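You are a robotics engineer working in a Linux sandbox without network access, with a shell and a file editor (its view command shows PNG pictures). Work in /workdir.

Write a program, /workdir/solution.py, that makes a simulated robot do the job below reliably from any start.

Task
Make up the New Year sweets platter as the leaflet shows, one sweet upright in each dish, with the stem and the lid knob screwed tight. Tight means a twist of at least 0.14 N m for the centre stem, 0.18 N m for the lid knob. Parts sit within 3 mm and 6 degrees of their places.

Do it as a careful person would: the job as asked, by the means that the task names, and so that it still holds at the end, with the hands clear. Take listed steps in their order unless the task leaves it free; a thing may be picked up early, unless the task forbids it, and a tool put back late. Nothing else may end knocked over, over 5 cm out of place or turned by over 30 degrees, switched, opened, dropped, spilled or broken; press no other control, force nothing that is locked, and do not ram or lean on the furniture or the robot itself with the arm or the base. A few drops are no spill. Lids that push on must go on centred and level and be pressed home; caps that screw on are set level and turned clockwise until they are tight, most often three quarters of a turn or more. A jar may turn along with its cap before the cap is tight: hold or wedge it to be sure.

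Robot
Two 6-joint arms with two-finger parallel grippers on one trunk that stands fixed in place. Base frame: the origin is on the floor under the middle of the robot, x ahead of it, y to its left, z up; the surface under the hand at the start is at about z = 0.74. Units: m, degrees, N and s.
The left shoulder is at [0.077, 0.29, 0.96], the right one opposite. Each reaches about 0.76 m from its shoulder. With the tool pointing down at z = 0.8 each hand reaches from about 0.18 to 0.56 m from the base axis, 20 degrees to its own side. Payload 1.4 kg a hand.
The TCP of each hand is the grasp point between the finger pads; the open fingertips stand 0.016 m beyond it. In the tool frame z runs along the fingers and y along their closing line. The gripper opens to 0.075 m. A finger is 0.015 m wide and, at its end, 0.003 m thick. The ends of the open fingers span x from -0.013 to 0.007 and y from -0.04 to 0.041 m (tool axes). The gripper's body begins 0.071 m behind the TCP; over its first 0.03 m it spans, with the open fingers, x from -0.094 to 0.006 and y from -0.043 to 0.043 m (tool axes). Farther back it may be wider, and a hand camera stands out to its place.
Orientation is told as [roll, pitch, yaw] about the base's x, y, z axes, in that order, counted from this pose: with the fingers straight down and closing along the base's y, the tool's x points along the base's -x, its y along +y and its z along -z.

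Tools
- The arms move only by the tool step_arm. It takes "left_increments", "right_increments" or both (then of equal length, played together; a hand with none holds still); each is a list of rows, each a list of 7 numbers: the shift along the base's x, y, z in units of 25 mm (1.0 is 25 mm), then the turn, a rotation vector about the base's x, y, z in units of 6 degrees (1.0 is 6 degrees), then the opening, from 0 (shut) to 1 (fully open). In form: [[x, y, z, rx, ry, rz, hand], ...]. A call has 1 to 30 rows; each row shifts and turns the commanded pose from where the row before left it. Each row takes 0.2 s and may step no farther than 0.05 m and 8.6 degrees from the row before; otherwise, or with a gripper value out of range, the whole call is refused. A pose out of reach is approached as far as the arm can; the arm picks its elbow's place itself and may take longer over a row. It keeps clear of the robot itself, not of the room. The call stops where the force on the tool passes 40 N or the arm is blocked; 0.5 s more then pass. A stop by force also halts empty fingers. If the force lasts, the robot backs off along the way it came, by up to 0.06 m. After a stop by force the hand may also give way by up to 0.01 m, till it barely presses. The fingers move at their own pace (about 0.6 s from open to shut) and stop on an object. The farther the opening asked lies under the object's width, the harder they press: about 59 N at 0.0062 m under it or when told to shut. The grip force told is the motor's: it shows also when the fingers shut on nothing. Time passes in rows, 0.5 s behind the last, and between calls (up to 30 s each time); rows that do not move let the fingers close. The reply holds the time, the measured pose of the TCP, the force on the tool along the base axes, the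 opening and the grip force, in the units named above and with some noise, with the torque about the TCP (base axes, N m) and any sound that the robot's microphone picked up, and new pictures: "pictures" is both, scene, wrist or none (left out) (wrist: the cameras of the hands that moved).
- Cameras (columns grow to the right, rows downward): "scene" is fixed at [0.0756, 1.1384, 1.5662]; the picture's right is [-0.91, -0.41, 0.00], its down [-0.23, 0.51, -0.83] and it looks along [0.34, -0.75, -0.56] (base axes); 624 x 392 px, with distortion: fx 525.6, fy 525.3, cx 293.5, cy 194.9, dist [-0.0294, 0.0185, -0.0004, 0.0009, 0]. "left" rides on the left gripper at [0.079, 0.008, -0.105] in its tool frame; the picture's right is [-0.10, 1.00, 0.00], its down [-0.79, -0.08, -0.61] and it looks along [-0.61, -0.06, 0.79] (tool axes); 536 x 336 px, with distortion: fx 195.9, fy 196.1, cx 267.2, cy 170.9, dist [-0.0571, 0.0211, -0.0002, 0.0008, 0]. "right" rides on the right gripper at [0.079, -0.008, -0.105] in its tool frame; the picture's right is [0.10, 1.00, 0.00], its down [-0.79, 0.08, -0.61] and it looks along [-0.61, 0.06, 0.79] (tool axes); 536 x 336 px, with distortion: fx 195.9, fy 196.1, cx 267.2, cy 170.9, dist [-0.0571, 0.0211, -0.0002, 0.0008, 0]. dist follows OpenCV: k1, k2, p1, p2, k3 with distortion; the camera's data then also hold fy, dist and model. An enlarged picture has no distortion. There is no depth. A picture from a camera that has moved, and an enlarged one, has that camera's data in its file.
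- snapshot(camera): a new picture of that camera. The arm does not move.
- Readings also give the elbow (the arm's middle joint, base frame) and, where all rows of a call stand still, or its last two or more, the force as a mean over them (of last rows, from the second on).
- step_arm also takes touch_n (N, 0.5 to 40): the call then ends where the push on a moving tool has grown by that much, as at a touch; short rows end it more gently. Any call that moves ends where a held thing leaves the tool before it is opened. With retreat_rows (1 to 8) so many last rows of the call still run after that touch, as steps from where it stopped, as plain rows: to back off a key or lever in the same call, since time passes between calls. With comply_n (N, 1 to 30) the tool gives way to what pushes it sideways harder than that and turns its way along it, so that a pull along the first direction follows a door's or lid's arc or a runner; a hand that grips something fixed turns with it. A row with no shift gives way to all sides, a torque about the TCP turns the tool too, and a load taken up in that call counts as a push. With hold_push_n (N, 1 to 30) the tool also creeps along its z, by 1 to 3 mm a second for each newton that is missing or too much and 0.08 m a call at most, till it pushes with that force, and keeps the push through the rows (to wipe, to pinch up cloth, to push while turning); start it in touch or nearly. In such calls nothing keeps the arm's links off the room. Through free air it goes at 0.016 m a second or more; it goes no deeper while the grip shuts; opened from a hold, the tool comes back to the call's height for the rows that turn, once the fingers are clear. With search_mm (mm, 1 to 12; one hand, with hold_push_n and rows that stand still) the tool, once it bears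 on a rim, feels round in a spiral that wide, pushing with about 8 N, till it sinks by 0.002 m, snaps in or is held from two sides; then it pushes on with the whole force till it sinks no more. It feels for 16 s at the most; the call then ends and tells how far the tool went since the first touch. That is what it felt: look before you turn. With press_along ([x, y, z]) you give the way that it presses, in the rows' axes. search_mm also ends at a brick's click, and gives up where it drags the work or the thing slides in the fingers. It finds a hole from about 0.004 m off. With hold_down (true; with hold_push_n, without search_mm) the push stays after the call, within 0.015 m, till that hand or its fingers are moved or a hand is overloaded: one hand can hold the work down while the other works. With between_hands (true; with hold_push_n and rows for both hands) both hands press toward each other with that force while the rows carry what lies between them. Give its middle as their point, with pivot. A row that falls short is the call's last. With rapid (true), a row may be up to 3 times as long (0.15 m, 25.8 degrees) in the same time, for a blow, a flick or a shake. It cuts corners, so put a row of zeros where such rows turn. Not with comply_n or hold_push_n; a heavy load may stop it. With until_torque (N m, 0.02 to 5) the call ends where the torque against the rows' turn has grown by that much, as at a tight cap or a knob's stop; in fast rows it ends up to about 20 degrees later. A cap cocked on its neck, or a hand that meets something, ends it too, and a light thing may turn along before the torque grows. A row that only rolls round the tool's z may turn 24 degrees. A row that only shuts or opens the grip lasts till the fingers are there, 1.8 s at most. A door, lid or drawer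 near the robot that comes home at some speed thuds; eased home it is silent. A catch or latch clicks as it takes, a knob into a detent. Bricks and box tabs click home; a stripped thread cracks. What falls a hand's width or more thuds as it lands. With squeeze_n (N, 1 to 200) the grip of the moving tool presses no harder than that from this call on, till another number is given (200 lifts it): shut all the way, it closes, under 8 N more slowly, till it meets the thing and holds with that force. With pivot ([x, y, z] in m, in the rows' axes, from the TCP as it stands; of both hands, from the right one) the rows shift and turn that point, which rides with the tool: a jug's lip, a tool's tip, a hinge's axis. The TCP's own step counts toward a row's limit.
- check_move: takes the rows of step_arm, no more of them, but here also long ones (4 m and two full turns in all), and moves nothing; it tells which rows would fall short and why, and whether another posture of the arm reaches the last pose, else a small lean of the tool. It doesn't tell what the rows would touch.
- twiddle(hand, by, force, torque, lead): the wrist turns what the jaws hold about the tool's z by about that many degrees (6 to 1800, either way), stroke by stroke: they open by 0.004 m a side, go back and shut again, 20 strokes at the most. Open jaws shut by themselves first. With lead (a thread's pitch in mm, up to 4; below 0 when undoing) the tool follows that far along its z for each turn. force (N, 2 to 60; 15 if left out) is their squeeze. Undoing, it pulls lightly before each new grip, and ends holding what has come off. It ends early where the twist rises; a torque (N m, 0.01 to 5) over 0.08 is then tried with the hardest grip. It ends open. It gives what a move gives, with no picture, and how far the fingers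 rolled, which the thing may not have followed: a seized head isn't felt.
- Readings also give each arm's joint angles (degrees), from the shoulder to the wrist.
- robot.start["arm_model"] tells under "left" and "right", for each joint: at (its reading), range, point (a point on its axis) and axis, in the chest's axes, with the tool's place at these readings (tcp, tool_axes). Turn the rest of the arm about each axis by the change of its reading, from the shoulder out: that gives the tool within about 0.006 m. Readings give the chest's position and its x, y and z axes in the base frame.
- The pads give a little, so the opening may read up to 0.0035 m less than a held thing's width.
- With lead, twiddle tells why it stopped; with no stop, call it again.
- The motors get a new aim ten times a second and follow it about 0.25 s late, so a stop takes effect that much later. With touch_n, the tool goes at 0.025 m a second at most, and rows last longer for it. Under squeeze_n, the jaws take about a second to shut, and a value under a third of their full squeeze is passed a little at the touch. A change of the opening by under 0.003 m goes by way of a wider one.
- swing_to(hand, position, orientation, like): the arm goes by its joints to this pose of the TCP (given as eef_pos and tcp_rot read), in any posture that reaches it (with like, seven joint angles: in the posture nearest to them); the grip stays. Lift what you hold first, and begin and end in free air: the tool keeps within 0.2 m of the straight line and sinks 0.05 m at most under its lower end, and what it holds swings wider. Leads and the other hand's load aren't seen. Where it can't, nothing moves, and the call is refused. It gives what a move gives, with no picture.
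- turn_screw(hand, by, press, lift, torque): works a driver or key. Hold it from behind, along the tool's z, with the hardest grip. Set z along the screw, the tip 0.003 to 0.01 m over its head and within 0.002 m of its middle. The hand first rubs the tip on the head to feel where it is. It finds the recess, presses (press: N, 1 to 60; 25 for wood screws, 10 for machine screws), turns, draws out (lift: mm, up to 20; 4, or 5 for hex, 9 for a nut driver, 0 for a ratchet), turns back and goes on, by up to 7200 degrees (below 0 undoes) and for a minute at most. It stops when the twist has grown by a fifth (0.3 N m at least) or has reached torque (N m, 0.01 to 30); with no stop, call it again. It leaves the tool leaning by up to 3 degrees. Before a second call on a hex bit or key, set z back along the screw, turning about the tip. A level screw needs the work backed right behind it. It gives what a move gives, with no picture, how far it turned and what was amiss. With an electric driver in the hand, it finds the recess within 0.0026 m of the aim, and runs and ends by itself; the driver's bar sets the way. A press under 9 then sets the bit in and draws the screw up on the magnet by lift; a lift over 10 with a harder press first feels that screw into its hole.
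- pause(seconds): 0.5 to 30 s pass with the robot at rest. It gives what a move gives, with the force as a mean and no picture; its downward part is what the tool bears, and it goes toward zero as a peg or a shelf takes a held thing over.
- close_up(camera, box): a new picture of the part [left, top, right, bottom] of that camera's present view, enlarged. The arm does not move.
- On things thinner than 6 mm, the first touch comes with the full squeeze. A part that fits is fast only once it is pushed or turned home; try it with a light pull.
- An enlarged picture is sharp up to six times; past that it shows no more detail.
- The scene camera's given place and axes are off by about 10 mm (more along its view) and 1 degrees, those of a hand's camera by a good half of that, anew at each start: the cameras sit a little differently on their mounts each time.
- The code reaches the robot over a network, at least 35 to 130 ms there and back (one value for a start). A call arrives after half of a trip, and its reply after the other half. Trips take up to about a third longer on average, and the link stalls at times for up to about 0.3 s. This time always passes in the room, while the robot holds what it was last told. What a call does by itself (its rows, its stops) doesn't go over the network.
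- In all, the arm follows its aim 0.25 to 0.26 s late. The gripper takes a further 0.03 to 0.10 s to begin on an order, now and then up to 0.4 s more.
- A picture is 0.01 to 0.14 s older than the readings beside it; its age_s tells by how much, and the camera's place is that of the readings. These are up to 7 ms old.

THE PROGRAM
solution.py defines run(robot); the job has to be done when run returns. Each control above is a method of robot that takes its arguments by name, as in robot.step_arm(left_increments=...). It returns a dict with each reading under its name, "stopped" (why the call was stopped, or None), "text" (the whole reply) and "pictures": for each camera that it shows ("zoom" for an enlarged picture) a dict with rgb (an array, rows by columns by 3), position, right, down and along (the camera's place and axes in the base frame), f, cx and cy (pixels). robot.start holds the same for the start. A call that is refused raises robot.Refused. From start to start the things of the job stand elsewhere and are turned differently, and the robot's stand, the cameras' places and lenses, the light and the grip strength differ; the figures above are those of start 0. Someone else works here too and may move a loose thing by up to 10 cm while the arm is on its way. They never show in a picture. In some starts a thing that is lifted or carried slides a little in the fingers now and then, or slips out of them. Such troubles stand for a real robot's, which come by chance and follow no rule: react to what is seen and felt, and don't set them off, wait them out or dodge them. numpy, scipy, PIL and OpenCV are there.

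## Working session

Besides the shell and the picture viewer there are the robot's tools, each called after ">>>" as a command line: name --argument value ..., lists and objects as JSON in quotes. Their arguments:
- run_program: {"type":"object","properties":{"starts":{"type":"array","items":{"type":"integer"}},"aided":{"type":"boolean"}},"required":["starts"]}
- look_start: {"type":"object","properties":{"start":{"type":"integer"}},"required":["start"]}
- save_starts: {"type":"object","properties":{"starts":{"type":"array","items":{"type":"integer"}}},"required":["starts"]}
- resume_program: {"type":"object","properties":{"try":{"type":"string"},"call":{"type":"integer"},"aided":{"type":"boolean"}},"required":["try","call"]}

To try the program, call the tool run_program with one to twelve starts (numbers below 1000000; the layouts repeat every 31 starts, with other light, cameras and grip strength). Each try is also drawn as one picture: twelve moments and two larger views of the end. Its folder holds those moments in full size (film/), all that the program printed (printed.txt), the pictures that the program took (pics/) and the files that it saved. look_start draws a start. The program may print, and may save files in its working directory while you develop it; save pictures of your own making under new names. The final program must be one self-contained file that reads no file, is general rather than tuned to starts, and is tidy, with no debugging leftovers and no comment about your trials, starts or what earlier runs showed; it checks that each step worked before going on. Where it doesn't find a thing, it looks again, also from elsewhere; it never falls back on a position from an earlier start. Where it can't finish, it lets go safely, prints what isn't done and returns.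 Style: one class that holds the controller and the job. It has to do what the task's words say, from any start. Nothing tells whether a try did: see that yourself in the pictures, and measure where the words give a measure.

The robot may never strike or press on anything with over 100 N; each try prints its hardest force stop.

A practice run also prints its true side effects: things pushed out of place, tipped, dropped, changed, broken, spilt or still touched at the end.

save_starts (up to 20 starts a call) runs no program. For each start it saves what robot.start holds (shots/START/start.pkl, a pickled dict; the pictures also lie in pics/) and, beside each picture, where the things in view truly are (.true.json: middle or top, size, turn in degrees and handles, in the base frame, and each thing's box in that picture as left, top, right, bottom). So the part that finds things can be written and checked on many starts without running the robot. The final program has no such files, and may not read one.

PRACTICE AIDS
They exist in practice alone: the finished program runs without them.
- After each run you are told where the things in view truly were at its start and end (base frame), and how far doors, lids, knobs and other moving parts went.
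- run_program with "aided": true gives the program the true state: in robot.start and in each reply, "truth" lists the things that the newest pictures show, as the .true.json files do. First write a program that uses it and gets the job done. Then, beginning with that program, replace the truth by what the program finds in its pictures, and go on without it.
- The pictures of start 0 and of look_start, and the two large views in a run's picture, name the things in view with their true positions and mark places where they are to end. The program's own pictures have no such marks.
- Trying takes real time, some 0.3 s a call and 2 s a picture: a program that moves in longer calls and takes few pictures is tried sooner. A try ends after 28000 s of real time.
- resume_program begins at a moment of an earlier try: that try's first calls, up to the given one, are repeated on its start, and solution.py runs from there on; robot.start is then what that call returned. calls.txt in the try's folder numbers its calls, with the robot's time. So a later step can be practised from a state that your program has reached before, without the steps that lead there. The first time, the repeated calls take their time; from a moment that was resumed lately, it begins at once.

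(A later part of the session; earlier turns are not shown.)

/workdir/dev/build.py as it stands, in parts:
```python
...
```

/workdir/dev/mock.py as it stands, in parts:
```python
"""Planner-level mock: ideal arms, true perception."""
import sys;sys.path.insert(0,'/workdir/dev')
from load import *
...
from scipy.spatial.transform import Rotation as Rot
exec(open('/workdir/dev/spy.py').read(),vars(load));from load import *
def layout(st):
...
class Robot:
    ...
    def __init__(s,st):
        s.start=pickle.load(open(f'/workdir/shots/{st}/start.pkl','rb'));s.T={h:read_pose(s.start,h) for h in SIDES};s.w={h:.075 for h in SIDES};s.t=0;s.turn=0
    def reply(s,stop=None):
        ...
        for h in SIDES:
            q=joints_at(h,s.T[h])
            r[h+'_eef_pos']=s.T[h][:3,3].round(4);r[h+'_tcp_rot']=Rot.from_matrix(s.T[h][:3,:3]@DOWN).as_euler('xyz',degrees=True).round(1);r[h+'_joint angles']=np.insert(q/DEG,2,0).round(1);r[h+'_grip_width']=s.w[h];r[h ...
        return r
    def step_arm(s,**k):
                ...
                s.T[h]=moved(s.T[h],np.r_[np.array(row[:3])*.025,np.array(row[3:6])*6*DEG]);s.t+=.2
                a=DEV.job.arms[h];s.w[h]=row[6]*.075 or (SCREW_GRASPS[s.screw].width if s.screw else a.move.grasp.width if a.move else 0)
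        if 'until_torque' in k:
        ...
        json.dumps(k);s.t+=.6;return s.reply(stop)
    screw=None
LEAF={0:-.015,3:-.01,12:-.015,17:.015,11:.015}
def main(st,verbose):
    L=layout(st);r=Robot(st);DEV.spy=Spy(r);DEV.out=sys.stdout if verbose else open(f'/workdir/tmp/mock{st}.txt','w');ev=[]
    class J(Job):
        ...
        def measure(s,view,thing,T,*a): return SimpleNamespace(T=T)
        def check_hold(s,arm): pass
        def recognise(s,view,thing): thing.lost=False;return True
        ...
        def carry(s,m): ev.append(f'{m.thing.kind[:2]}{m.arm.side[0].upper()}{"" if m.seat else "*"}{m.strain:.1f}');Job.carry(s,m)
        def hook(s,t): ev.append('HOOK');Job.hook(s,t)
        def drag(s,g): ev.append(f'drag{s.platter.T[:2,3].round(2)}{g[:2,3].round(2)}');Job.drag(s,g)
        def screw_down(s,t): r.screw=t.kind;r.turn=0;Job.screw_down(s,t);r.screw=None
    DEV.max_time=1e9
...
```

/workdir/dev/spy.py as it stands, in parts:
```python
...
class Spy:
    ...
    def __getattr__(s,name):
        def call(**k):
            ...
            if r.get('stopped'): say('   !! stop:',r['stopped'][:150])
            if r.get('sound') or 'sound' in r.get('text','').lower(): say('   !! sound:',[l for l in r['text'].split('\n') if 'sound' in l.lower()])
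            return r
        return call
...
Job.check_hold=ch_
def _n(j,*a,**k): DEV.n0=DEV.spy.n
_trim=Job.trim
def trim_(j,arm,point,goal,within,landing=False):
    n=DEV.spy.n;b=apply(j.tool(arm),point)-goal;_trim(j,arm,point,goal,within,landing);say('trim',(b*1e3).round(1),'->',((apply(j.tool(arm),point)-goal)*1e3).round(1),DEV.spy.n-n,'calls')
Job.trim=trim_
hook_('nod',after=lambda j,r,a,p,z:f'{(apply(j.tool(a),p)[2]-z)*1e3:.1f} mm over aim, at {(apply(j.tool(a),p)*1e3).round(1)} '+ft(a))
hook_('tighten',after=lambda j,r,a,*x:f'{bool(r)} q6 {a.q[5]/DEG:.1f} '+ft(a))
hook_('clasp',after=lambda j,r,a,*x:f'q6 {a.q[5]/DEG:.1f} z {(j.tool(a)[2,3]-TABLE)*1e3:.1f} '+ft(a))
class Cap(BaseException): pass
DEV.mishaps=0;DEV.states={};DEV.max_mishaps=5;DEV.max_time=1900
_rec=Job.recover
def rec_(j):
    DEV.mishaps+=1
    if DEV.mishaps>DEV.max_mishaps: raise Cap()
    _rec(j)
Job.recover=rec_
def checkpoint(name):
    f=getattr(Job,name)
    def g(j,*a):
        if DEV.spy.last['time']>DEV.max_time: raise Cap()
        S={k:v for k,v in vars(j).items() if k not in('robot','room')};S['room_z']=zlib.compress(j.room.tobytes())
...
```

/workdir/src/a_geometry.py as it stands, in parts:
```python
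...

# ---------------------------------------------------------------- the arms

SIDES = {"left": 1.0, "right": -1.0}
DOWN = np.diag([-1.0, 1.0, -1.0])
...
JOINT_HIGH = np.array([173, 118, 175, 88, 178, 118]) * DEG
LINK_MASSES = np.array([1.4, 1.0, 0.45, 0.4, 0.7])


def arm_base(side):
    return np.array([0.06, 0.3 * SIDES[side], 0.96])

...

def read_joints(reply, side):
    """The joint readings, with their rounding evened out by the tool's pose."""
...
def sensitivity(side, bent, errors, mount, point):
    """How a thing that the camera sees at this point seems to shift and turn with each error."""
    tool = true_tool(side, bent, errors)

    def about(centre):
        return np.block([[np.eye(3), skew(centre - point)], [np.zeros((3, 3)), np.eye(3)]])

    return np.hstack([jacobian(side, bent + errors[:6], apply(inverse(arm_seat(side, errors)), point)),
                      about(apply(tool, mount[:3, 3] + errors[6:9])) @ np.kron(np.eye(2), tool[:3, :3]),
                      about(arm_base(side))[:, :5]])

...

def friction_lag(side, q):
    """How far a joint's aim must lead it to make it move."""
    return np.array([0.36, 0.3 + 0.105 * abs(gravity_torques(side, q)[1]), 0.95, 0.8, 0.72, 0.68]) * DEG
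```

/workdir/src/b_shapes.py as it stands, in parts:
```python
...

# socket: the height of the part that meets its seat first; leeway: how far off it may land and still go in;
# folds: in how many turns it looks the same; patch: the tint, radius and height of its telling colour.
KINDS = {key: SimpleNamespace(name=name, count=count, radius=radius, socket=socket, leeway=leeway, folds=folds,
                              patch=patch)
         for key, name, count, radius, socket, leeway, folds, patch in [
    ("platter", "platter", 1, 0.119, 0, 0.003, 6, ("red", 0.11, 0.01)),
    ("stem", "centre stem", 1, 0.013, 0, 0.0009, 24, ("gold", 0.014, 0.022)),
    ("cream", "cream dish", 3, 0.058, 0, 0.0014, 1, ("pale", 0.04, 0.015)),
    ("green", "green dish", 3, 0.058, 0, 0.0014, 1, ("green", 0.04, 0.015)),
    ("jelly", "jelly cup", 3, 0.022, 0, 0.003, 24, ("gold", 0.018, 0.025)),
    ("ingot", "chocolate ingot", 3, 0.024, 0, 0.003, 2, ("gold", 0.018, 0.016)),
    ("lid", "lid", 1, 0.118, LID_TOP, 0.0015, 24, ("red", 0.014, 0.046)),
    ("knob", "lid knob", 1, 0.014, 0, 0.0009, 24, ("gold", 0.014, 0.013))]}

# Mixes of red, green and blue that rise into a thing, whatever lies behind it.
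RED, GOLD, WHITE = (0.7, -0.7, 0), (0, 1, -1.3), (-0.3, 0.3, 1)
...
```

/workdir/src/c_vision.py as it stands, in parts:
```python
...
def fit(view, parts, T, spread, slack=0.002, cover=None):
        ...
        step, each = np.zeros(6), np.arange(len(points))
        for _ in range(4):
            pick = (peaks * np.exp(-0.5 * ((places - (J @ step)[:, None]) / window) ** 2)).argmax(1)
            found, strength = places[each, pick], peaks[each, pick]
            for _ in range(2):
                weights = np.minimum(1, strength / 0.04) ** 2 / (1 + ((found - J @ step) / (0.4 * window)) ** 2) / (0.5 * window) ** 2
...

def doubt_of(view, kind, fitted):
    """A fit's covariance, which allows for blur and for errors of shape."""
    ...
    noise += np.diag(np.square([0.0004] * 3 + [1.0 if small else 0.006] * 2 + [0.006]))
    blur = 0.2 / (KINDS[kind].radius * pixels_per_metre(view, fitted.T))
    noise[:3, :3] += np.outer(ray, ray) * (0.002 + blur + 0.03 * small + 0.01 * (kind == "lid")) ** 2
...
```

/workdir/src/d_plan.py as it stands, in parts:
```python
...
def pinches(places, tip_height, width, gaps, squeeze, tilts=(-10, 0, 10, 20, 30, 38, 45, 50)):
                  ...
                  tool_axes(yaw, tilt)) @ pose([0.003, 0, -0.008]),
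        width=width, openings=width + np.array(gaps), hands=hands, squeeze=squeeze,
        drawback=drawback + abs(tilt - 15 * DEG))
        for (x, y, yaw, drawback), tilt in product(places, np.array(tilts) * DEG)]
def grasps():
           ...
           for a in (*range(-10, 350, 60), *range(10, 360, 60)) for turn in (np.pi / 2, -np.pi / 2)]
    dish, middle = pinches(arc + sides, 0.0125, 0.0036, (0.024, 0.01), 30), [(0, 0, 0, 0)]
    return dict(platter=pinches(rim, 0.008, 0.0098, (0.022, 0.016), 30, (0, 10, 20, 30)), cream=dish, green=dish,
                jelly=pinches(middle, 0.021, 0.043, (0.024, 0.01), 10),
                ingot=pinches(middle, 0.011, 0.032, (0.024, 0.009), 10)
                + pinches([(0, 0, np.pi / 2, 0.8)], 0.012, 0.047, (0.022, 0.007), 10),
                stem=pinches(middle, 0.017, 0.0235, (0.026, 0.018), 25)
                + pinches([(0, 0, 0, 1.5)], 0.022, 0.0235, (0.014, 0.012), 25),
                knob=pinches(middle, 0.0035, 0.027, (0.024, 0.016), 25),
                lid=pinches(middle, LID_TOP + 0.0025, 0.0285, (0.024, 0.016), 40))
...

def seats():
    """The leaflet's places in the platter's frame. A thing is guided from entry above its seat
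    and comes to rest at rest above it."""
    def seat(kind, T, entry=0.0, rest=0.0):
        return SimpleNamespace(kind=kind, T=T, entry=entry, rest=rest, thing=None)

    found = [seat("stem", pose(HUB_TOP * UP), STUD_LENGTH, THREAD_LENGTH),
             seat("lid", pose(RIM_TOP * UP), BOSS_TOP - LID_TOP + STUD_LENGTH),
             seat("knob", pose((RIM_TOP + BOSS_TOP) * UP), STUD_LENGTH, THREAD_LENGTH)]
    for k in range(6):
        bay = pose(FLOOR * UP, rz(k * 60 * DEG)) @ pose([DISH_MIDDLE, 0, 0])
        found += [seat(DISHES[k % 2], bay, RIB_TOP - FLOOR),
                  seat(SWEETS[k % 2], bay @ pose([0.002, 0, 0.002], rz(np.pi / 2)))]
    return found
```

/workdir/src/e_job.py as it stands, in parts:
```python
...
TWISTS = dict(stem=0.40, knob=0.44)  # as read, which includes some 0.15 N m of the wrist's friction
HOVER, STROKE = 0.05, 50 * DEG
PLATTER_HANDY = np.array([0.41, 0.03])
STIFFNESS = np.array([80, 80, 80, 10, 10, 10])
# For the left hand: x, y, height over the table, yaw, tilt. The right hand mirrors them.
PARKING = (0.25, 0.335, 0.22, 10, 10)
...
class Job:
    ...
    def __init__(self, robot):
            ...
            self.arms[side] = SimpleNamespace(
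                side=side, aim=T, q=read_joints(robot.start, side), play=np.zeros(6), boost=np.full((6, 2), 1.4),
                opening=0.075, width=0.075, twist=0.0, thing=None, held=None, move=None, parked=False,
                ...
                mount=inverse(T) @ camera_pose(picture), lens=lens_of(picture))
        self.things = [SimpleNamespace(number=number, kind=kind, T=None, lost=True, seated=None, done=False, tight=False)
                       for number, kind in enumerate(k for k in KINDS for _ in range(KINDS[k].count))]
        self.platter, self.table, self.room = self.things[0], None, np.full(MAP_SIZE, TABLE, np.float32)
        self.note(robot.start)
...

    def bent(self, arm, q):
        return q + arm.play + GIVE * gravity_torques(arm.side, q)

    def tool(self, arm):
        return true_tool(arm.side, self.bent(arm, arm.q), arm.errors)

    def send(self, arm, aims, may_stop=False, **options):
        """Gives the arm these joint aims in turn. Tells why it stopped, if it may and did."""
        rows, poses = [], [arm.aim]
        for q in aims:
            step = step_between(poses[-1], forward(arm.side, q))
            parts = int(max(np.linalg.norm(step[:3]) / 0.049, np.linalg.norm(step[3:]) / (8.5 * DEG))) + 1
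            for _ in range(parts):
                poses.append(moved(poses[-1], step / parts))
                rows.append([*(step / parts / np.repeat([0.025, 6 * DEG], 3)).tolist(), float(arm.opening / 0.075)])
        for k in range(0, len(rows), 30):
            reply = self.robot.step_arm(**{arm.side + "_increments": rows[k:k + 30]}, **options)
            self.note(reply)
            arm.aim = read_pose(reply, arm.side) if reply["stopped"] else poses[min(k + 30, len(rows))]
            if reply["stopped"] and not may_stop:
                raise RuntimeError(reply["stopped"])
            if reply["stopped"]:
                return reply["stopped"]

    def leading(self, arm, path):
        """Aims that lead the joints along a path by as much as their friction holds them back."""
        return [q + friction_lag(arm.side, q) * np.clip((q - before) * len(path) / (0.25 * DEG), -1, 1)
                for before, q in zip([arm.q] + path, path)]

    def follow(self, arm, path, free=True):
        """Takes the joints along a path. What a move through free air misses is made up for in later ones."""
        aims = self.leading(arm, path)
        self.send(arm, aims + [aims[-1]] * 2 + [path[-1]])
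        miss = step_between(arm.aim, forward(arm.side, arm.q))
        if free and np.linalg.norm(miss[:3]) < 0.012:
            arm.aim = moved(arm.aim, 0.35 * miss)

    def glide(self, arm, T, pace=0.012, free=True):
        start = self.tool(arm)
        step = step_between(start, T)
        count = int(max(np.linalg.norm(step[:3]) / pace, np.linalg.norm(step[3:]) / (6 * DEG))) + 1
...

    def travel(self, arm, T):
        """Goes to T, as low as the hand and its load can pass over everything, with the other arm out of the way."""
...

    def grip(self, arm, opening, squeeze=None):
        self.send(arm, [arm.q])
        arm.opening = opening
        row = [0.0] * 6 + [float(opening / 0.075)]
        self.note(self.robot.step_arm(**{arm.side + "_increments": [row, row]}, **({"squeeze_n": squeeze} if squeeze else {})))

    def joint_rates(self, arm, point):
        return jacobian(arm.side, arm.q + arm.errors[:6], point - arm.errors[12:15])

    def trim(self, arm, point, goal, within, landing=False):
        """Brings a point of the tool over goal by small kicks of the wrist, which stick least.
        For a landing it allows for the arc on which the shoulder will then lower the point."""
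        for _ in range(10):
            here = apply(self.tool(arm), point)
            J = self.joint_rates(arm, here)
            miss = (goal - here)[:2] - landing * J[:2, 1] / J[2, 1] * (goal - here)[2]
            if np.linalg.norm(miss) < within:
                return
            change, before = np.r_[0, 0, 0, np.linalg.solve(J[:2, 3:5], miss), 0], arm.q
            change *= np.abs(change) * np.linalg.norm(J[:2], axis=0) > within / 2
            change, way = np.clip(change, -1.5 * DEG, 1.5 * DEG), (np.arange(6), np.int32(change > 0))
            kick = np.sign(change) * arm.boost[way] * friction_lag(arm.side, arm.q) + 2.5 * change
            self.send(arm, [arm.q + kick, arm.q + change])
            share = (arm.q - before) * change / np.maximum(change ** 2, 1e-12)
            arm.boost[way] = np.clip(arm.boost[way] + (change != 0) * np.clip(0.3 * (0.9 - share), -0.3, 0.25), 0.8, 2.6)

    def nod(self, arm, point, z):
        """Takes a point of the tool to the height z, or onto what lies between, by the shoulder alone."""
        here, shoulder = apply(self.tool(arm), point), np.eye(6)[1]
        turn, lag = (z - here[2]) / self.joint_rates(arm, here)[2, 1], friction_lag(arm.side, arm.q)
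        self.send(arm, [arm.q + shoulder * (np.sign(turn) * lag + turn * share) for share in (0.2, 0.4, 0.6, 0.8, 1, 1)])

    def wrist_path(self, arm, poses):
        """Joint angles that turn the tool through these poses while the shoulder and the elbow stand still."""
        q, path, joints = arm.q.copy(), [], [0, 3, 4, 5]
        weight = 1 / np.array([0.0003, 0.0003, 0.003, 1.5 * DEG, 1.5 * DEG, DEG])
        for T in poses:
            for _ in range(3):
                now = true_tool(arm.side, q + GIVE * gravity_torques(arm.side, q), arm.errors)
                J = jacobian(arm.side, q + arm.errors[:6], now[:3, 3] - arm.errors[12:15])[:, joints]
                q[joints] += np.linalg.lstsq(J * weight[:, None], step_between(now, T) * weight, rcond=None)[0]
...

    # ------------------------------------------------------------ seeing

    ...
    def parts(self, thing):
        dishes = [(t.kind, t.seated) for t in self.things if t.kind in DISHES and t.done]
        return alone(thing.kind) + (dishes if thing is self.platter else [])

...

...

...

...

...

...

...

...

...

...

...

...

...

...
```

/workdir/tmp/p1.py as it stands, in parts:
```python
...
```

```bash
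cd /workdir; mkdir -p old/src2 && cp src/*.py old/src2/ && cat > tmp/ed1.py <<'EOF'
import sys;sys.path.insert(0,'/workdir/dev')
from ed import *
sub(A,'''LINK_MASSES = np.array([1.4, 1.0, 0.45, 0.4, 0.7])
''','''LINK_MASSES = np.array([1.4, 1.0, 0.45, 0.4, 0.7])
STIFFNESS = np.array([80, 80, 80, 10, 10, 10])
SAG = np.array([0, 0.25, 0.1, 0.07, 0, 0]) * DEG
SHOULDER, PLUNGERS = np.eye(6)[1], [1, 3]
''','''def read_joints(''','''def angles_of(T):
    """Roll, pitch and yaw in degrees, as the robot tells a tool's orientation."""
    M = T[:3, :3] @ DOWN
    return np.array([np.arctan2(M[2, 1], M[2, 2]), -np.arcsin(M[2, 0]), np.arctan2(M[1, 0], M[0, 0])]) / DEG


def read_joints(''')
between(A,'def friction_lag(',None,'''def friction_lag(side, q):
    """How far a joint's aim must lead it to make it move."""
    return ([0.4, 0.31, 0.9, 0.62, 0.75, 0.7] + np.abs(gravity_torques(side, q)) * [0, 0.11, 0, 0.59, 0, 0]) * DEG


def pushing(side, q, force):
    """How far the joints' aims must lie beyond them for the tool to push with this force."""
    return force @ jacobian(side, q, forward(side, q)[:3, 3])[:3] / STIFFNESS


''')
between(B,'# socket: the height','# Mixes of red','''# socket: the height of the part that meets its seat first; leeway: how far off it may land and still go in;
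# folds: in how many turns it looks the same; patch: the tint, radius and height of its telling colour.
KINDS = {key: SimpleNamespace(name=name, count=count, radius=radius, weight=weight, socket=socket, leeway=leeway,
                              folds=folds, patch=patch)
         for key, name, count, radius, weight, socket, leeway, folds, patch in [
    ("platter", "platter", 1, 0.119, 0, 0, 0.003, 6, ("red", 0.11, 0.01)),
    ("stem", "centre stem", 1, 0.013, 0.54, 0, 0.0009, 24, ("gold", 0.014, 0.022)),
    ("cream", "cream dish", 3, 0.058, 0.41, 0, 0.0014, 1, ("pale", 0.04, 0.015)),
    ("green", "green dish", 3, 0.058, 0.41, 0, 0.0014, 1, ("green", 0.04, 0.015)),
    ("jelly", "jelly cup", 3, 0.022, 0.46, 0, 0.002, 24, ("gold", 0.018, 0.025)),
    ("ingot", "chocolate ingot", 3, 0.024, 0.6, 0, 0.002, 2, ("gold", 0.018, 0.016)),
    ("lid", "lid", 1, 0.118, 1.5, LID_TOP, 0.0015, 24, ("red", 0.014, 0.046)),
    ("knob", "lid knob", 1, 0.014, 0.4, 0, 0.0009, 24, ("gold", 0.014, 0.013))]}

''')
sub(D,'''        width=width, openings=width + np.array(gaps), hands=hands, squeeze=squeeze,
''','''        width=width, openings=width + np.array(gaps), hands=hands, squeeze=squeeze, tilt=tilt,
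''','drawback=drawback + abs(tilt - 15 * DEG))','drawback=drawback + abs(tilt - 12 * DEG))',
'0.0036, (0.024, 0.01), 30)','0.0036, (0.024, 0.01), 40)',
'''                jelly=pinches(middle, 0.021, 0.043, (0.024, 0.01), 10),
                ingot=pinches(middle, 0.011, 0.032, (0.024, 0.009), 10)
''','''                jelly=pinches(middle, 0.021, 0.043, (0.024, 0.01), 10) + pinches(tight, 0.023, 0.043, (0.012, 0.01), 10),
                ingot=pinches(middle, 0.011, 0.032, (0.024, 0.009), 10) + pinches(tight, 0.011, 0.032, (0.012, 0.009), 10)
''','''pinches(middle, 0.017, 0.0235, (0.026, 0.018), 25)
                + pinches([(0, 0, 0, 1.5)], 0.022, 0.0235, (0.014, 0.012), 25),
                knob=pinches(middle, 0.0035, 0.027, (0.024, 0.016), 25),''','''pinches(middle, 0.015, 0.0235, (0.026, 0.018), 45) + pinches(tight, 0.022, 0.0235, (0.014, 0.012), 45),
                knob=pinches(middle, 0.0035, 0.027, (0.024, 0.016), 45),''',
'''    dish, middle = pinches(arc + sides, 0.0125, 0.0036, (0.024, 0.01), 40), [(0, 0, 0, 0)]
''','''    dish, middle, tight = pinches(arc + sides, 0.0125, 0.0036, (0.024, 0.01), 40), [(0, 0, 0, 0)], [(0, 0, 0, 1.5)]
''')
between(D,'def seats(',None,'''def seats():
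    """The leaflet's places in the platter's frame. A thing is guided from entry above its seat and comes to
    rest at rest above it. It lands at the first of the marks and is rubbed to the others until it drops in."""
    def seat(kind, T, entry=0.0, rest=0.0, marks=(0.0,)):
        return SimpleNamespace(kind=kind, T=T, entry=entry, rest=rest, marks=np.array(marks), thing=None)

    found = [seat("stem", pose(HUB_TOP * UP), STUD_LENGTH, THREAD_LENGTH, (-0.0025, 0.004)),
             seat("lid", pose(RIM_TOP * UP), BOSS_TOP - LID_TOP + STUD_LENGTH, 0, (-0.0015, 0.004)),
             seat("knob", pose((RIM_TOP + BOSS_TOP) * UP), STUD_LENGTH, THREAD_LENGTH, (-0.0025, 0.004))]
    for k in range(6):
        bay = pose(FLOOR * UP, rz(k * 60 * DEG)) @ pose([DISH_MIDDLE + 0.001, 0, 0])
        found += [seat(DISHES[k % 2], bay, RIB_TOP - FLOOR, 0, (0.0005, 0.0035, -0.0025)),
                  seat(SWEETS[k % 2], bay @ pose([0.001, 0, 0.002], rz(np.pi / 2)))]
    return found


''')
sub(E,'''STIFFNESS = np.array([80, 80, 80, 10, 10, 10])
''','''TCP, PAD = np.zeros(3), np.array([0, 0, 0.012])
''',"play=np.zeros(6), boost=np.full((6, 2), 1.4),","play=np.zeros(6),",
'''        self.things = [SimpleNamespace(number=number, kind=kind, T=None, lost=True, seated=None, done=False, tight=False)
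''','''        self.things = [SimpleNamespace(number=number, kind=kind, T=None, lost=True, seated=None, done=False,
                                       tight=False, tried=[])
''')
between(E,'    def bent(self','    def travel(','''    def bent(self, arm, q):
        """What the gears make of these joint readings, coming from the present ones."""
        return q + np.clip(arm.play - (q - arm.q), -PLAY, PLAY) + GIVE * gravity_torques(arm.side, q)

    def tool(self, arm, q=None):
        return true_tool(arm.side, self.bent(arm, arm.q if q is None else q), arm.errors)

    def order_for(self, arm, q):
        """The pose to command so that the arm, with its sag and its load, is drawn toward these joint angles."""
        load = KINDS[arm.thing.kind].weight if arm.thing else 0
        return forward(arm.side, q - SAG + pushing(arm.side, q, load * UP))

    def ease(self, arm):
        """Commands the pose that the arm has, when the commanded pose isn't known."""
        arm.aim = self.order_for(arm, arm.q)
        try:
            self.note(self.robot.swing_to(hand=arm.side, position=arm.aim[:3, 3].tolist(),
                                          orientation=angles_of(arm.aim).tolist(),
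                                          like=np.insert(arm.q / DEG, 2, 0).tolist()))
        except self.robot.Refused:
            arm.aim = forward(arm.side, arm.q)

    def send(self, arm, aims, may_stop=False, **options):
        """Gives the arm these joint aims in turn. Tells why it stopped, if it may and did."""
        rows = []
        for q in aims:
            step = step_between(arm.aim, self.order_for(arm, q))
            parts = int(max(np.linalg.norm(step[:3]) / 0.049, np.linalg.norm(step[3:]) / (8.5 * DEG))) + 1
            rows += [[*(step / parts / np.repeat([0.025, 6 * DEG], 3)).tolist(), float(arm.opening / 0.075)]] * parts
            arm.aim = moved(arm.aim, step)
        fell_short = False
        for k in range(0, len(rows), 30):
            reply = self.robot.step_arm(**{arm.side + "_increments": rows[k:k + 30]}, **options)
            self.note(reply)
            fell_short |= "out of reach" in reply["text"]
            if reply["stopped"]:
                self.ease(arm)
                if may_stop:
                    return reply["stopped"]
                raise RuntimeError(reply["stopped"])
        if fell_short:
            self.ease(arm)

    def leading(self, arm, path):
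        """Aims that lead the joints along a path by as much as their friction holds them back."""
        return [q + friction_lag(arm.side, q) * np.clip((q - before) * len(path) / (0.25 * DEG), -1, 1)
                for before, q in zip([arm.q, *path], path)]

    def follow(self, arm, path):
        """Takes the joints along a path."""
        aims, steps, play = self.leading(arm, path), np.diff([arm.q, *path], axis=0), arm.play
        self.send(arm, aims + [aims[-1]] * 2 + [path[-1]])
        for step in steps:
            play = np.clip(play - step, -PLAY, PLAY)
        arm.play = np.where(np.abs(steps).sum(0) > 2 * DEG, play, arm.play)

    def shift(self, arm, q):
        """Takes the joints to angles near their present ones."""
        self.follow(arm, np.linspace(arm.q, q, int(np.abs(q - arm.q).max() / (2 * DEG)) + 4)[1:])

    def glide(self, arm, T, pace):
        start = self.tool(arm)
        step = step_between(start, T)
        count = int(max(np.linalg.norm(step[:3]) / pace, np.linalg.norm(step[3:]) / (6 * DEG))) + 1
        self.follow(arm, [readings_for(arm.side, moved(start, step * (k + 1) / count), arm.errors)
                          for k in range(count)])

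''')
between(E,'    def grip(self','    # ------------------------------------------------------------ seeing','''    def grip(self, arm, opening, squeeze=None):
        self.send(arm, [arm.q])
        arm.opening, options = opening, {"squeeze_n": squeeze} if squeeze else {}
        row = [0.0] * 6 + [float(opening / 0.075)]
        self.note(self.robot.step_arm(**{arm.side + "_increments": [row, row]}, **options))

    # ------------------------------------------------------------ fine moves
    # A joint comes to rest a little off its aim, and sticks when it is to turn by a small angle. So a
    # fine move turns few joints while the rest stand still, and starts from what the readings tell.

    def rates(self, arm, q, point):
        return jacobian(arm.side, q + arm.errors[:6], point - arm.errors[12:15])

    def solved(self, arm, q, point, goal, joints):
        """q with these joints turned so that a point of the tool comes as near to goal as they can bring it."""
        q = q.copy()
        for _ in range(6):
            here = apply(self.tool(arm, q), point)
            q[joints] += np.linalg.lstsq(self.rates(arm, q, here)[:3, joints], goal - here, rcond=None)[0]
        return np.clip(q, JOINT_LOW + 1.5 * DEG, JOINT_HIGH - 1.5 * DEG)

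    def over(self, arm, T, point, height):
        """The joint readings from which a plunge by this height ends in the tool pose T."""
        return self.solved(arm, readings_for(arm.side, T, arm.errors), point, apply(raised(T, height), point),
                           [0, *PLUNGERS])

    def trim(self, arm, point, goal, within, joint, others=PLUNGERS):
        """Turns one joint until the others, turned later, can bring a point of the tool within this of goal."""
        def solution():
            q = self.solved(arm, arm.q, point, goal, [joint, *others])
            return q, (q - arm.q) * np.eye(6)[joint]

        for _ in range(4):
            q, change = solution()
            if np.linalg.norm(apply(self.tool(arm, q), point) - apply(self.tool(arm, q - change), point)) < within:
                return
            if abs(change[joint]) < 0.6 * DEG:
                self.shift(arm, arm.q - 0.7 * DEG * np.sign(change))
            self.shift(arm, arm.q + solution()[1])

    def align(self, arm, T, point, height, within):
        """Gets ready for a plunge by this height that ends in the tool pose T."""
        q = self.over(arm, T, point, height)
        if (np.abs(q - arm.q) > np.array([0.5, 1.5, 0.7, 1.5, 0.7, 0.5]) * DEG).any():
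            self.shift(arm, q)
        self.trim(arm, point, apply(T, point), 0.0025, 0)
        self.trim(arm, point, apply(T, point), within, 4)

    def plunge(self, arm, point, goal):
        """Takes a point of the tool straight down or up to goal, or onto what lies between, by the
        shoulder and the wrist's pitch alone. Tells where the point got to."""
        start, path = apply(self.tool(arm), point), [arm.q]
        for share in np.linspace(0, 1, int(abs(goal[2] - start[2]) / 0.0035) + 3)[1:]:
            place = start + (goal - start) * np.minimum(1, share * np.array([2.5, 2.5, 1]))
            path.append(self.solved(arm, path[-1], point, place, PLUNGERS))
        aims = self.leading(arm, path[1:])
        self.send(arm, aims + aims[-1:])
        return apply(self.tool(arm), point)

    def lift(self, arm, height):
        self.plunge(arm, TCP, raised(self.tool(arm), height)[:3, 3])

    def descend(self, arm, T):
        """Plunges the open fingers to the pose T; if they end off it, again from a little above."""
        aim = goal = apply(T, PAD)
        for _ in range(3):
            if apply(self.tool(arm), PAD)[2] < goal[2] + 0.007:
                self.plunge(arm, PAD, goal + 0.011 * UP)
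            miss = self.plunge(arm, PAD, aim) - goal
            if np.linalg.norm(miss) < 0.002:
                return
            aim = aim - np.clip(miss, -0.003, 0.003)
        if np.linalg.norm(miss) > 0.004:
            raise RuntimeError("the fingers don't get down to their place")

    def rub(self, arm, point, place, sunk):
        """Slides a point of the held thing to place by the wrist, under a light push of the shoulder.
        Tells whether it dropped below the height sunk on the way."""
        here, force = apply(self.tool(arm), point), 0.0
        way = unit((place - here) * [1, 1, 0])
        for _ in range(14):
            left = (place - here) * [1, 1, 0]
            if here[2] < sunk or left @ way < 0.0005 or force > 3:
                break
            change = self.solved(arm, arm.q, point, here + 0.002 * unit(left), [3, 4]) - arm.q
            lead = friction_lag(arm.side, arm.q) * (SHOULDER + np.clip(change / (0.15 * DEG), -1, 1))
            push = pushing(arm.side, arm.q, -2.7 * UP) + pushing(arm.side, arm.q, force * unit(left)) * (1 - SHOULDER)
            self.send(arm, [arm.q + lead + push + share * change for share in (0.25, 0.5, 0.75, 1)])
            before, here = here, apply(self.tool(arm), point)
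            force = max(0, force + 200 * (0.002 - (here - before) @ way))
        return here[2] < sunk

    def wrist_path(self, arm, poses):
        """Joint angles that turn the tool through these poses while the shoulder and the elbow stand still."""
        q, path, joints = arm.q.copy(), [], [0, 3, 4, 5]
        weight = 1 / np.array([0.0003, 0.0003, 0.003, 1.5 * DEG, 1.5 * DEG, DEG])
        for T in poses:
            for _ in range(3):
                now = self.tool(arm, q)
                J = self.rates(arm, q, now[:3, 3])[:, joints]
                q[joints] += np.linalg.lstsq(J * weight[:, None], step_between(now, T) * weight, rcond=None)[0]
            path.append(q.copy())
        return path

''')
sub(E,'if best.match < 0.8:','if best.match < 0.92:',
'''        views = []
        for arm in self.arms.values():
''','''        views = []
        for arm in self.arms.values():
            self.ease(arm)
        for arm in self.arms.values():
''','if room < 4 * DEG:','if room < 5 * DEG:')
between(E,'    def joined(','    def free_spots(','''    def joined(self, thing, takes, leaves, seat=None):
        """The easiest move that takes a thing in one of these ways and leaves it in one of those, if there is any."""
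        moves = [SimpleNamespace(strain=takes[key][0] + leaves[key][0] + thing.tried.count(key), key=key,
                                 arm=self.arms[key[0]], grasp=GRASPS[thing.kind][key[1]], thing=thing, seat=seat,
                                 source=takes[key][1], goal=leaves[key][1])
                 for key in takes if key in leaves]
        return min(moves, key=lambda move: move.strain, default=None)

''')
between(E,'    def next_move(','    # ------------------------------------------------------------ handling','''    def next_move(self, things):
        """The next move of one of these things: onto a seat or, where no grasp does that, to a spot on the way.
        The hand stays steep at the seat if it can, since its camera judges distances badly at a slant."""
        kind = things[0].kind
        astray = [t for t in things if apart(t.T, self.platter.T) < PLATTER_RADIUS + KINDS[kind].radius / 2][:1]
        things, ground = astray or things, self.ground(0.002, *astray)
        takes = [self.stances(kind, t.T, self.ground(0.003, t), False) for t in things]
        free = [seat for seat in self.seats if seat.kind == kind and not seat.thing]
        ways = [self.stances(kind, self.platter.T @ seat.T, ground, True) for seat in free]
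        for tilt in (25 * DEG, 90 * DEG):
            leaves = [{key: way[key] for key in way if GRASPS[kind][key[1]].tilt < tilt} for way in ways]
            direct = [[m for m in (self.joined(t, take, leave, seat) for t, take in zip(things, takes)) if m]
                      for seat, leave in zip(free, leaves)]
            moves = min(filter(None, direct), key=len, default=None) or self.first_legs(things, takes, leaves)
            if moves:
                return min(moves, key=lambda move: move.strain)

    def first_legs(self, things, takes, leaves):
        """Moves to spots on the table from which a second move goes on to a seat, with the strain of both."""
        kind, moves = things[0].kind, []
        turns = {1: range(0, 360, 20), 2: range(0, 180, 30)}.get(KINDS[kind].folds, [0])
        for thing, take in zip(things, takes):
            ground = self.ground(0.005, thing)
            spots = self.free_spots(thing, self.platter.T[:2, 3] - [0.08, 0], ground) if take and any(leaves) else []
            for spot in (standing(xy, yaw * DEG) for xy, yaw in product(spots, turns)):
                there = self.joined(thing, take, self.stances(kind, spot, ground, True, take))
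                onward = [self.joined(thing, self.stances(kind, spot, ground, False, leave), leave)
                          for leave in (leaves if there else ())]
                if any(onward):
                    there.strain += min(move.strain for move in onward if move)
                    moves.append(there)
        return moves

''')
between(E,'    def approach(','    def look_after(','''    def approach(self, arm, thing, stance):
        """Comes over a tool pose, given in the thing's frame, and looks at the thing from there."""
        before = thing.T
        self.travel(arm, self.tool(arm, self.over(arm, before @ stance, PAD, HOVER)))
        self.look_after(self.look(arm), thing)
        if np.abs(step_between(before, thing.T) / np.repeat([0.012, 12 * DEG], 3)).max() > 1:
            raise RuntimeError(f"the {KINDS[thing.kind].name} has been moved")

    def pick(self, move):
        arm, thing, grasp = move.arm, move.thing, move.grasp
        arm.opening, arm.move, thing.T = grasp.openings[0], move, move.source
        self.approach(arm, thing, grasp.tool)
        stance = thing.T @ grasp.tool
        self.align(arm, stance, PAD, HOVER, 0.001)
        self.descend(arm, stance)
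        self.grip(arm, 0, grasp.squeeze)
        if not -0.0028 < arm.width - grasp.width < 0.0035:
            raise RuntimeError(f"the fingers missed the {KINDS[thing.kind].name}")
        off = apply(inverse(stance), self.tool(arm)[:3, 3]) * [1, 0, 1]
        arm.thing, arm.held = thing, inverse(stance @ pose(off)) @ thing.T
        self.lift(arm, 0.025)

''')
between(E,'    def check_hold(','    def hook(','''    def check_hold(self, arm):
        """Measures how the thing sits in the fingers, which leave it free only in their own plane."""
        thing, dish = arm.thing, arm.thing.kind in DISHES
        if not -0.0028 < arm.width - arm.move.grasp.width < 0.0035:
            raise RuntimeError(f"the {KINDS[thing.kind].name} has slipped in the fingers")
        view = self.look(arm, apply(self.tool(arm) @ arm.held, 1.15 * body_points(thing.kind)))
        T, leeway = view.tool @ arm.held, 0.003 if thing.kind in SMALL else 0.005
        fitted = self.measure(view, thing, T, [leeway] * 3 + [10 * leeway] * 2 + [yaw_spread(thing.kind) / 3], 0.008)
        if fitted:
            axes = turning_about(view.tool[:3, 3], T[:3, 3]) @ np.kron(np.eye(2), view.tool[:3, :3])
            prior = axes @ np.diag(np.square([0.002, 0.001 if dish else 0.0004, 0.002, 0.03, 0.04, 0.03])) @ axes.T
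            miss, doubt = step_between(T, fitted.T), doubt_of(view, thing.kind, fitted, 0.02 * dish)
            prior *= max(1, miss @ np.linalg.solve(prior + doubt, miss) / 8)
            arm.held = inverse(view.tool) @ moved(T, prior @ np.linalg.solve(prior + doubt, miss))

    def put(self, arm, goal, seat=None):
        """Takes the held thing over its goal, looks at both, and lowers it. Tells the goal as last seen."""
        thing, place = arm.thing, inverse(self.platter.T) @ goal
        entry, rest = (seat.entry, seat.rest) if seat else (0, 0)
        height, socket = max(entry + 0.018, 0.034), KINDS[thing.kind].socket * UP
        self.travel(arm, self.tool(arm, self.over(arm, goal @ inverse(arm.held), apply(arm.held, socket), height)))
        for attempt in range(len(ASIDES) if thing.kind in TWISTS else 5):
            if seat:
                self.look_after(self.look(arm), self.platter)
                goal = self.platter.T @ place
            self.check_hold(arm)
            if not entry:
                self.align(arm, goal @ inverse(arm.held), apply(arm.held, socket), height, 0.0008)
            if not entry or self.enter(arm, goal, seat, height, attempt):
                self.plunge(arm, apply(arm.held, socket), apply(raised(goal, rest - 0.003), socket))
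                self.release(arm, goal)
                return
            self.plunge(arm, apply(arm.held, socket), apply(raised(goal, height), socket))
        raise RuntimeError(f"the {KINDS[thing.kind].name} doesn't go in")

    def enter(self, arm, goal, seat, height, attempt):
        """Lands the held thing on the mouth of its seat and rubs it along a line. Tells whether it dropped in.
        A dish is rubbed along its bay, the rest away from the shoulder; each attempt takes another line."""
        kind = KINDS[seat.kind]
        along = rz(heading(goal) if seat.kind in DISHES else bearing(arm.side, goal))
        marks = [along @ [mark * min(1.8, 1 + 0.2 * attempt), ASIDES[attempt] * kind.leeway, 0] for mark in seat.marks]
        point, mouth = apply(arm.held, kind.socket * UP), apply(goal, (kind.socket + seat.entry) * UP)
        self.align(arm, pose(marks[0]) @ goal @ inverse(arm.held), point, height, 0.45 * kind.leeway)
        landed = self.plunge(arm, point, mouth + marks[0] - 0.004 * UP)
        sunk = max(landed[2], mouth[2] - 0.001) - 0.004
        return any(self.rub(arm, point, mouth + mark, sunk) for mark in marks[1:])

    def release(self, arm, T):
        """Leaves the held thing, which is at about T, and lifts the hand off it."""
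        thing = arm.thing
        self.grip(arm, arm.move.grasp.openings[1])
        thing.T, arm.thing = T, None
        self.lift(arm, HOVER)

    def carry(self, move):
        arm, thing, seat = move.arm, move.thing, move.seat
        place = inverse(self.platter.T) @ move.goal
        thing.tried.append(move.key)
        self.pick(move)
        self.put(arm, self.platter.T @ place if seat else move.goal, seat)
        if seat:
            self.check_seat(arm, thing, seat, place)

    def check_seat(self, arm, thing, seat, place):
        """Looks whether a thing sits in its place; one that has taken several tries is judged less finely."""
        thing.T = raised(self.platter.T @ place, seat.rest)
        self.look_after(self.look(arm), thing)
        miss = step_between(raised(self.platter.T @ place, seat.rest), thing.T)
        within = 0.005 if seat.rest else 0.0018 + 0.0005 * len(thing.tried)
        if np.linalg.norm(miss[:2]) > within or miss[2] > 0.004 or np.linalg.norm(miss[3:]) > 4 * DEG:
            raise RuntimeError(f"the {KINDS[thing.kind].name} doesn't sit in its place")
        found = inverse(self.platter.T) @ moved(self.platter.T @ place, miss * [1, 1, 0, 0, 0, 1])
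        seat.thing, thing.seated, thing.done = thing, place if seat.rest else found, True

''')
sub(E,'self.glide(arm, pose(pull) @ thing.T @ stance, 0.007, False)','self.glide(arm, pose(pull) @ thing.T @ stance, 0.007)',
'''        self.glide(move.arm, goal @ inverse(move.arm.held), 0.006, False)
''','''        self.glide(move.arm, goal @ inverse(move.arm.held), 0.006)
''','''        arm.thing, arm.held = thing, inverse(stance @ pose(off)) @ thing.T
        self.lift(arm, 0.025)
''','''        arm.thing, arm.held = thing, inverse(stance @ pose(off)) @ thing.T
''','''        self.pick(move)
        self.put(''','''        self.pick(move)
        self.lift(arm, 0.025)
        self.put(''',
'''and lowers it. Tells the goal as last seen."""''','''and lowers it."""''',
'HOVER, STROKE = 0.05, 50 * DEG\n','HOVER, STROKE = 0.05, 50 * DEG\nASIDES = (0, 1.2, -1.2, 2.4, -2.4, 0.6, -0.6, 1.8, -1.8, 3.6, -3.6)\n')
between(E,'    def pressing(','    def screw_down(','')
sub(E,'''        self.travel(arm, raised(stance(0), HOVER))
        self.look_after(self.look(arm), self.platter)
''','''        self.travel(arm, self.tool(arm, self.over(arm, stance(0), PAD, HOVER)))
        self.look_after(self.look(arm), self.platter)
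        self.align(arm, stance(0), PAD, HOVER, 0.001)
        self.descend(arm, stance(0))
''','''            for _ in range(4):
                if abs(self.tool(arm)[2, 3] - stance(0)[2, 3]) > 0.002:
                    self.glide(arm, stance(0), 0.007)
''','','''back[back > min(now, 0.9 * STROKE)]]), False)
            self.trim(arm, np.zeros(3), stance(STROKE)[:3, 3], 0.0012)
''','''back[back > min(now, 0.9 * STROKE)]]))
            if abs(self.tool(arm)[2, 3] - stance(0)[2, 3]) > 0.0025:
                self.descend(arm, stance(STROKE))
            self.trim(arm, TCP, stance(STROKE)[:3, 3], 0.0013, 3, [4])
            self.trim(arm, TCP, stance(STROKE)[:3, 3], 0.0013, 4, [3])
''','''            if self.send(arm, aims + self.pressing(arm, 3), True, until_torque=0.13) and self.tighten(arm, thing, stance):
''','''            stiff = self.send(arm, aims + pushing(arm.side, arm.q, -3 * UP), True, until_torque=0.13)
            if stiff and self.tighten(arm, thing, stance):
''','''        self.grip(arm, grasp.openings[0])
        self.glide(arm, raised(self.tool(arm), HOVER), 0.008)
''','''        self.grip(arm, grasp.openings[0])
        self.lift(arm, HOVER)
''','''        path = self.wrist_path(arm, [stance(now - a * DEG) for a in np.arange(0, 36, 0.5)]) + self.pressing(arm, 8)
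''','''        path = self.wrist_path(arm, [stance(now - a * DEG) for a in np.arange(0, 36, 0.5)])
        path += pushing(arm.side, arm.q, -8 * UP)
''','''                self.glide(arm, raised(self.tool(arm), np.clip(TABLE + 0.14 - self.tool(arm)[2, 3], 0, HOVER)), 0.008)
''','''                self.lift(arm, np.clip(TABLE + 0.14 - self.tool(arm)[2, 3], 0, HOVER))
''','''        dishes = [(t.kind, t.seated) for t in self.things if t.kind in DISHES and t.done]
''','''        dishes = [(t.kind, t.seated) for t in self.things if t.kind in DISHES and t.done]
''')
sub(A,'''

# ---------------------------------------------------------------- the arms''','''

def turning_about(centre, point):
    """Turns a body's shift and turn as told at centre into those as told at point."""
    return np.block([[np.eye(3), skew(centre - point)], [np.zeros((3, 3)), np.eye(3)]])


# ---------------------------------------------------------------- the arms''','''    tool = true_tool(side, bent, errors)

    def about(centre):
        return np.block([[np.eye(3), skew(centre - point)], [np.zeros((3, 3)), np.eye(3)]])

''','''    tool = true_tool(side, bent, errors)
    eye = apply(tool, mount[:3, 3] + errors[6:9])
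''','''about(apply(tool, mount[:3, 3] + errors[6:9])) @''','turning_about(eye, point) @','about(arm_base(side))[:, :5]','turning_about(arm_base(side), point)[:, :5]')
sub(C,'def doubt_of(view, kind, fitted):','def doubt_of(view, kind, fitted, in_depth=0.0):','''    blur = 0.2 / (KINDS''','''    blur = in_depth + 0.2 / (KINDS''')
# dev hooks
between('dev/spy.py','def _n(j','hook_(\'tighten\'','''_trim=Job.trim
def trim_(j,arm,point,goal,within,joint,others=PLUNGERS):
    def m(): return np.linalg.norm((apply(j.tool(arm,j.solved(arm,arm.q,point,goal,others)),point)-goal)[:2])*1e3
    n=DEV.spy.n;b=m();_trim(j,arm,point,goal,within,joint,others)
    if DEV.spy.n>n: say('trim',joint,'%.1f -> %.1f'%(b,m()),DEV.spy.n-n,'calls')
Job.trim=trim_
def rel(a,p,g): return (rz(-bearing(a.side,pose(g)))@(p-g)*1e3).round(1)
hook_('plunge',after=lambda j,r,a,p,g:f'miss {rel(a,r,g)} at z {(r[2]-TABLE)*1e3:.1f} '+ft(a))
_rub=Job.rub
def rub_(j,arm,point,place,sunk):
    tr=[rel(arm,apply(j.tool(arm),point),place).tolist()];send=j.send
    def s2(*a,**k): r=send(*a,**k);tr.append(rel(arm,apply(j.tool(arm),point),place).tolist());return r
    j.send=s2
    try: r=_rub(j,arm,point,place,sunk)
    finally: del j.send
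    say('rub',bool(r),str(tr).replace(',',''));return r
Job.rub=rub_
hook_('check_seat',after=lambda j,r,a,t,s,p:f'{t.kind} {((t.seated[:3,3]-p[:3,3])*1e3).round(1)}')
''')
sub('dev/spy.py','''if r.get('sound') or 'sound' in r.get('text','').lower(): say('   !! sound:',[l for l in r['text'].split('\\n') if 'sound' in l.lower()])''','''for l in r.get('text','').split('\\n'):
                if 'heard' in l or 'out of reach' in l: say('   !!',l[:200])''')
sub('dev/mock.py','''    screw=None
''','''    screw=None
    def swing_to(s,hand,position,orientation,like):
        s.T[hand]=pose(position,Rot.from_euler('xyz',orientation,degrees=True).as_matrix()@DOWN);s.t+=.9;return s.reply()
''','''            q=joints_at(h,s.T[h])
            r[h+'_eef_pos']=s.T[h][:3,3].round(4);r[h+'_tcp_rot']=Rot.from_matrix(s.T[h][:3,:3]@DOWN)''','''            q=s.q[h];T=forward(h,q)
            r[h+'_eef_pos']=T[:3,3].round(4);r[h+'_tcp_rot']=Rot.from_matrix(T[:3,:3]@DOWN)''','s.t=0;s.turn=0','s.t=0;s.turn=0;s.q={h:joints_at(h,s.T[h]) for h in SIDES}',
'''                a=DEV.job.arms[h];''','''                a=DEV.job.arms[h];c=joints_at(h,s.T[h]);c=c+SAG-pushing(h,c,UP*(KINDS[a.thing.kind].weight if a.thing else 0));l=friction_lag(h,c);s.q[h]=np.clip(s.q[h],c-l,c+l)
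                ''','def check_hold(s,arm): pass','def check_hold(s,arm): pass')
EOF
python3 tmp/ed1.py && python3 dev/build.py && time python3 dev/mock.py 4 && grep -v -E "trim|clasp" tmp/mock4.txt | sed -n 1,50p | cut -c1-170
```

```text
The platter is made up.
4 stR*0.1 jeR*0.1 inL*0.2 drag[0.6  0.01][ 0.47 -0.02] stR0.7 crL0.2 crL0.6 crL*2.2 crL1.1 grL0.3 grL*0.9 grL0.2 HOOK grL*2.1 grR*1.9 grR0.8 jeR1.3 jeL0.2 jeR0.2 inL0.1 inR0.2 inR0.2 liR*0.7 liR0.1 knR0.2 | calls 427 sim 1018 cpu 39
  20   69.6  == draw_platter
  20   69.6  carry right stem#1 [553.0 -142.0 0.0 y13] to [555.0 -170.0 0.0 y15] spot strain 0.15 tilt 20 at [-6.  0.]
  21   73.2    look_after -> stem [553.0 -142.0 0.0 y13] no truth
  23   79.0    plunge -> miss [-0.1  0.1 -0.1] at z 20.4 F [0.5, 0.5, 0.4] M [0, 0, 0.5] w 0.0495
  25   80.8   pick -> F [0.5, 0.5, 0.4] M [0, 0, 0.5] w 0.0235
  26   83.4   plunge -> miss [-0.   0.1  0.1] at z 56.7 F [0.5, 0.5, 0.4] M [0, 0, 0.5] w 0.0235
  30   92.0   plunge -> miss [0.  0.  0.1] at z -2.9 F [0.5, 0.5, 0.4] M [0, 0, 0.5] w 0.0235
  33   97.8   plunge -> miss [0.1 0.2 0.3] at z 79.1 F [0.5, 0.5, 0.4] M [0, 0, 0.5] w 0.0415
  33   97.8  == draw_platter
  33   97.8  carry right jelly#9 [440.0 -22.0 0.0 y39] to [390.0 -170.0 0.0 y15] spot strain 0.05 tilt 10 at [-4.  0.]
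  34  101.2    look_after -> jelly [440.0 -22.0 0.0 y39] no truth
  36  107.0    plunge -> miss [-0.1 -0.  -0. ] at z 25.8 F [0.5, 0.5, 0.4] M [0, 0, 0.5] w 0.0670
  38  108.8   pick -> F [0.5, 0.5, 0.4] M [0, 0, 0.5] w 0.0430
  39  111.4   plunge -> miss [-0.1  0.3  0. ] at z 62.6 F [0.5, 0.5, 0.4] M [0, 0, 0.5] w 0.0430
  43  121.0   plunge -> miss [-0.1 -0.1 -0.1] at z -3.1 F [0.5, 0.5, 0.4] M [0, 0, 0.5] w 0.0430
  46  126.8   plunge -> miss [-0.   0.3  0. ] at z 84.5 F [0.5, 0.5, 0.4] M [0, 0, 0.5] w 0.0530
  46  126.8  == draw_platter
  46  126.8  carry left ingot#11 [436.0 51.0 0.0 y-107] to [435.0 310.0 0.0 y0] spot strain 0.17 tilt 10 at [-4.  0.]
  48  136.4    look_after -> ingot [436.0 51.0 0.0 y-107] no truth
  50  142.2    plunge -> miss [ 0.1 -0.1  0.1] at z 15.9 F [0.2, -0.2, 0.8] M [0, 0, 0.5] w 0.0560
  52  144.0   pick -> F [0.2, -0.2, 0.8] M [0, 0, 0.5] w 0.0320
  53  146.6   plunge -> miss [-0.  -0.2  0.1] at z 52.8 F [0.2, -0.2, 0.8] M [0, 0, 0.5] w 0.0320
  57  158.8   plunge -> miss [-0.1  0.1 -0.1] at z -3.1 F [0.2, -0.2, 0.8] M [0, 0, 0.5] w 0.0320
  60  164.6   plunge -> miss [0.1 0.  0.1] at z 74.8 F [0.2, -0.2, 0.8] M [0, 0, 0.5] w 0.0410
  60  164.6  == draw_platter
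  60  164.6  drag [605.0 10.0 0.0 y0] to [470.0 -20.0 0.0 y0]
  61  169.2    look_after -> platter [605.0 10.0 0.0 y0] no truth
  63  175.0    plunge -> miss [ 0.2 -0.   0.1] at z 13.5 F [0.2, -0.2, 0.8] M [0, 0, 0.5] w 0.0318
  65  176.8   pick -> F [0.2, -0.2, 0.8] M [0, 0, 0.5] w 0.0098
  69  188.6   plunge -> miss [-0.  -0.6  0.1] at z 74.4 F [0.2, -0.2, 0.8] M [0, 0, 0.5] w 0.0258
  69  188.6  drag -> [470.0 -20.0 0.0 y0]no truth
  69  188.6  == draw_platter
  69  188.6  == advance stem
  69  188.6  carry right stem#1 [555.0 -170.0 0.0 y15] to [470.0 -20.0 11.5 y30] seat strain 0.68 tilt 10 at [-4.  0.]
  71  198.8    look_after -> stem [555.0 -170.0 0.0 y15] no truth
  73  204.6    plunge -> miss [ 0.   0.  -0.1] at z 19.7 F [0.5, 0.5, 0.4] M [0, 0, 0.5] w 0.0495
  75  206.4   pick -> F [0.5, 0.5, 0.4] M [0, 0, 0.5] w 0.0235
  76  209.0   plunge -> miss [-0.2  0.1 -0. ] at z 56.5 F [0.5, 0.5, 0.4] M [0, 0, 0.5] w 0.0235
  77  212.0   look_after -> platter [470.0 -20.0 0.0 y0] no truth
  81  220.0   plunge -> miss [-0.   0.1 -0.1] at z 19.9 F [0.5, 0.5, 0.4] M [0, 0, 0.5] w 0.0235
  82  221.4   rub True [[-6.5 0.1 -4.1] [-7.6 0.1 -11.6]]
  83  222.6   plunge -> miss [-0.   0.1 -0.1] at z 12.4 F [0.5, 0.5, 0.4] M [0, 0, 0.5] w 0.0235
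  86  228.4   plunge -> miss [-0.   0.5  0.1] at z 94.0 F [0.5, 0.5, 0.4] M [0, 0, 0.5] w 0.0415
  86  228.4    look_after -> stem [470.0 -20.0 15.5 y30] no truth
  86  228.4   check_seat -> stem [0. 0. 0.]
  86  228.4  == advance stem
  86  228.4  screw_down stem
  87  230.4   look_after -> platter [470.0 -20.0 0.0 y0] no truth
  89  236.2   plunge -> miss [0. 0. 0.] at z 33.7 F [0.5, 0.5, 0.4] M [0, 0, 0.5] w 0.0495
 111  283.0      !! stop: torque
real	0m40.276s
user	0m39.900s
sys	0m0.380s
```

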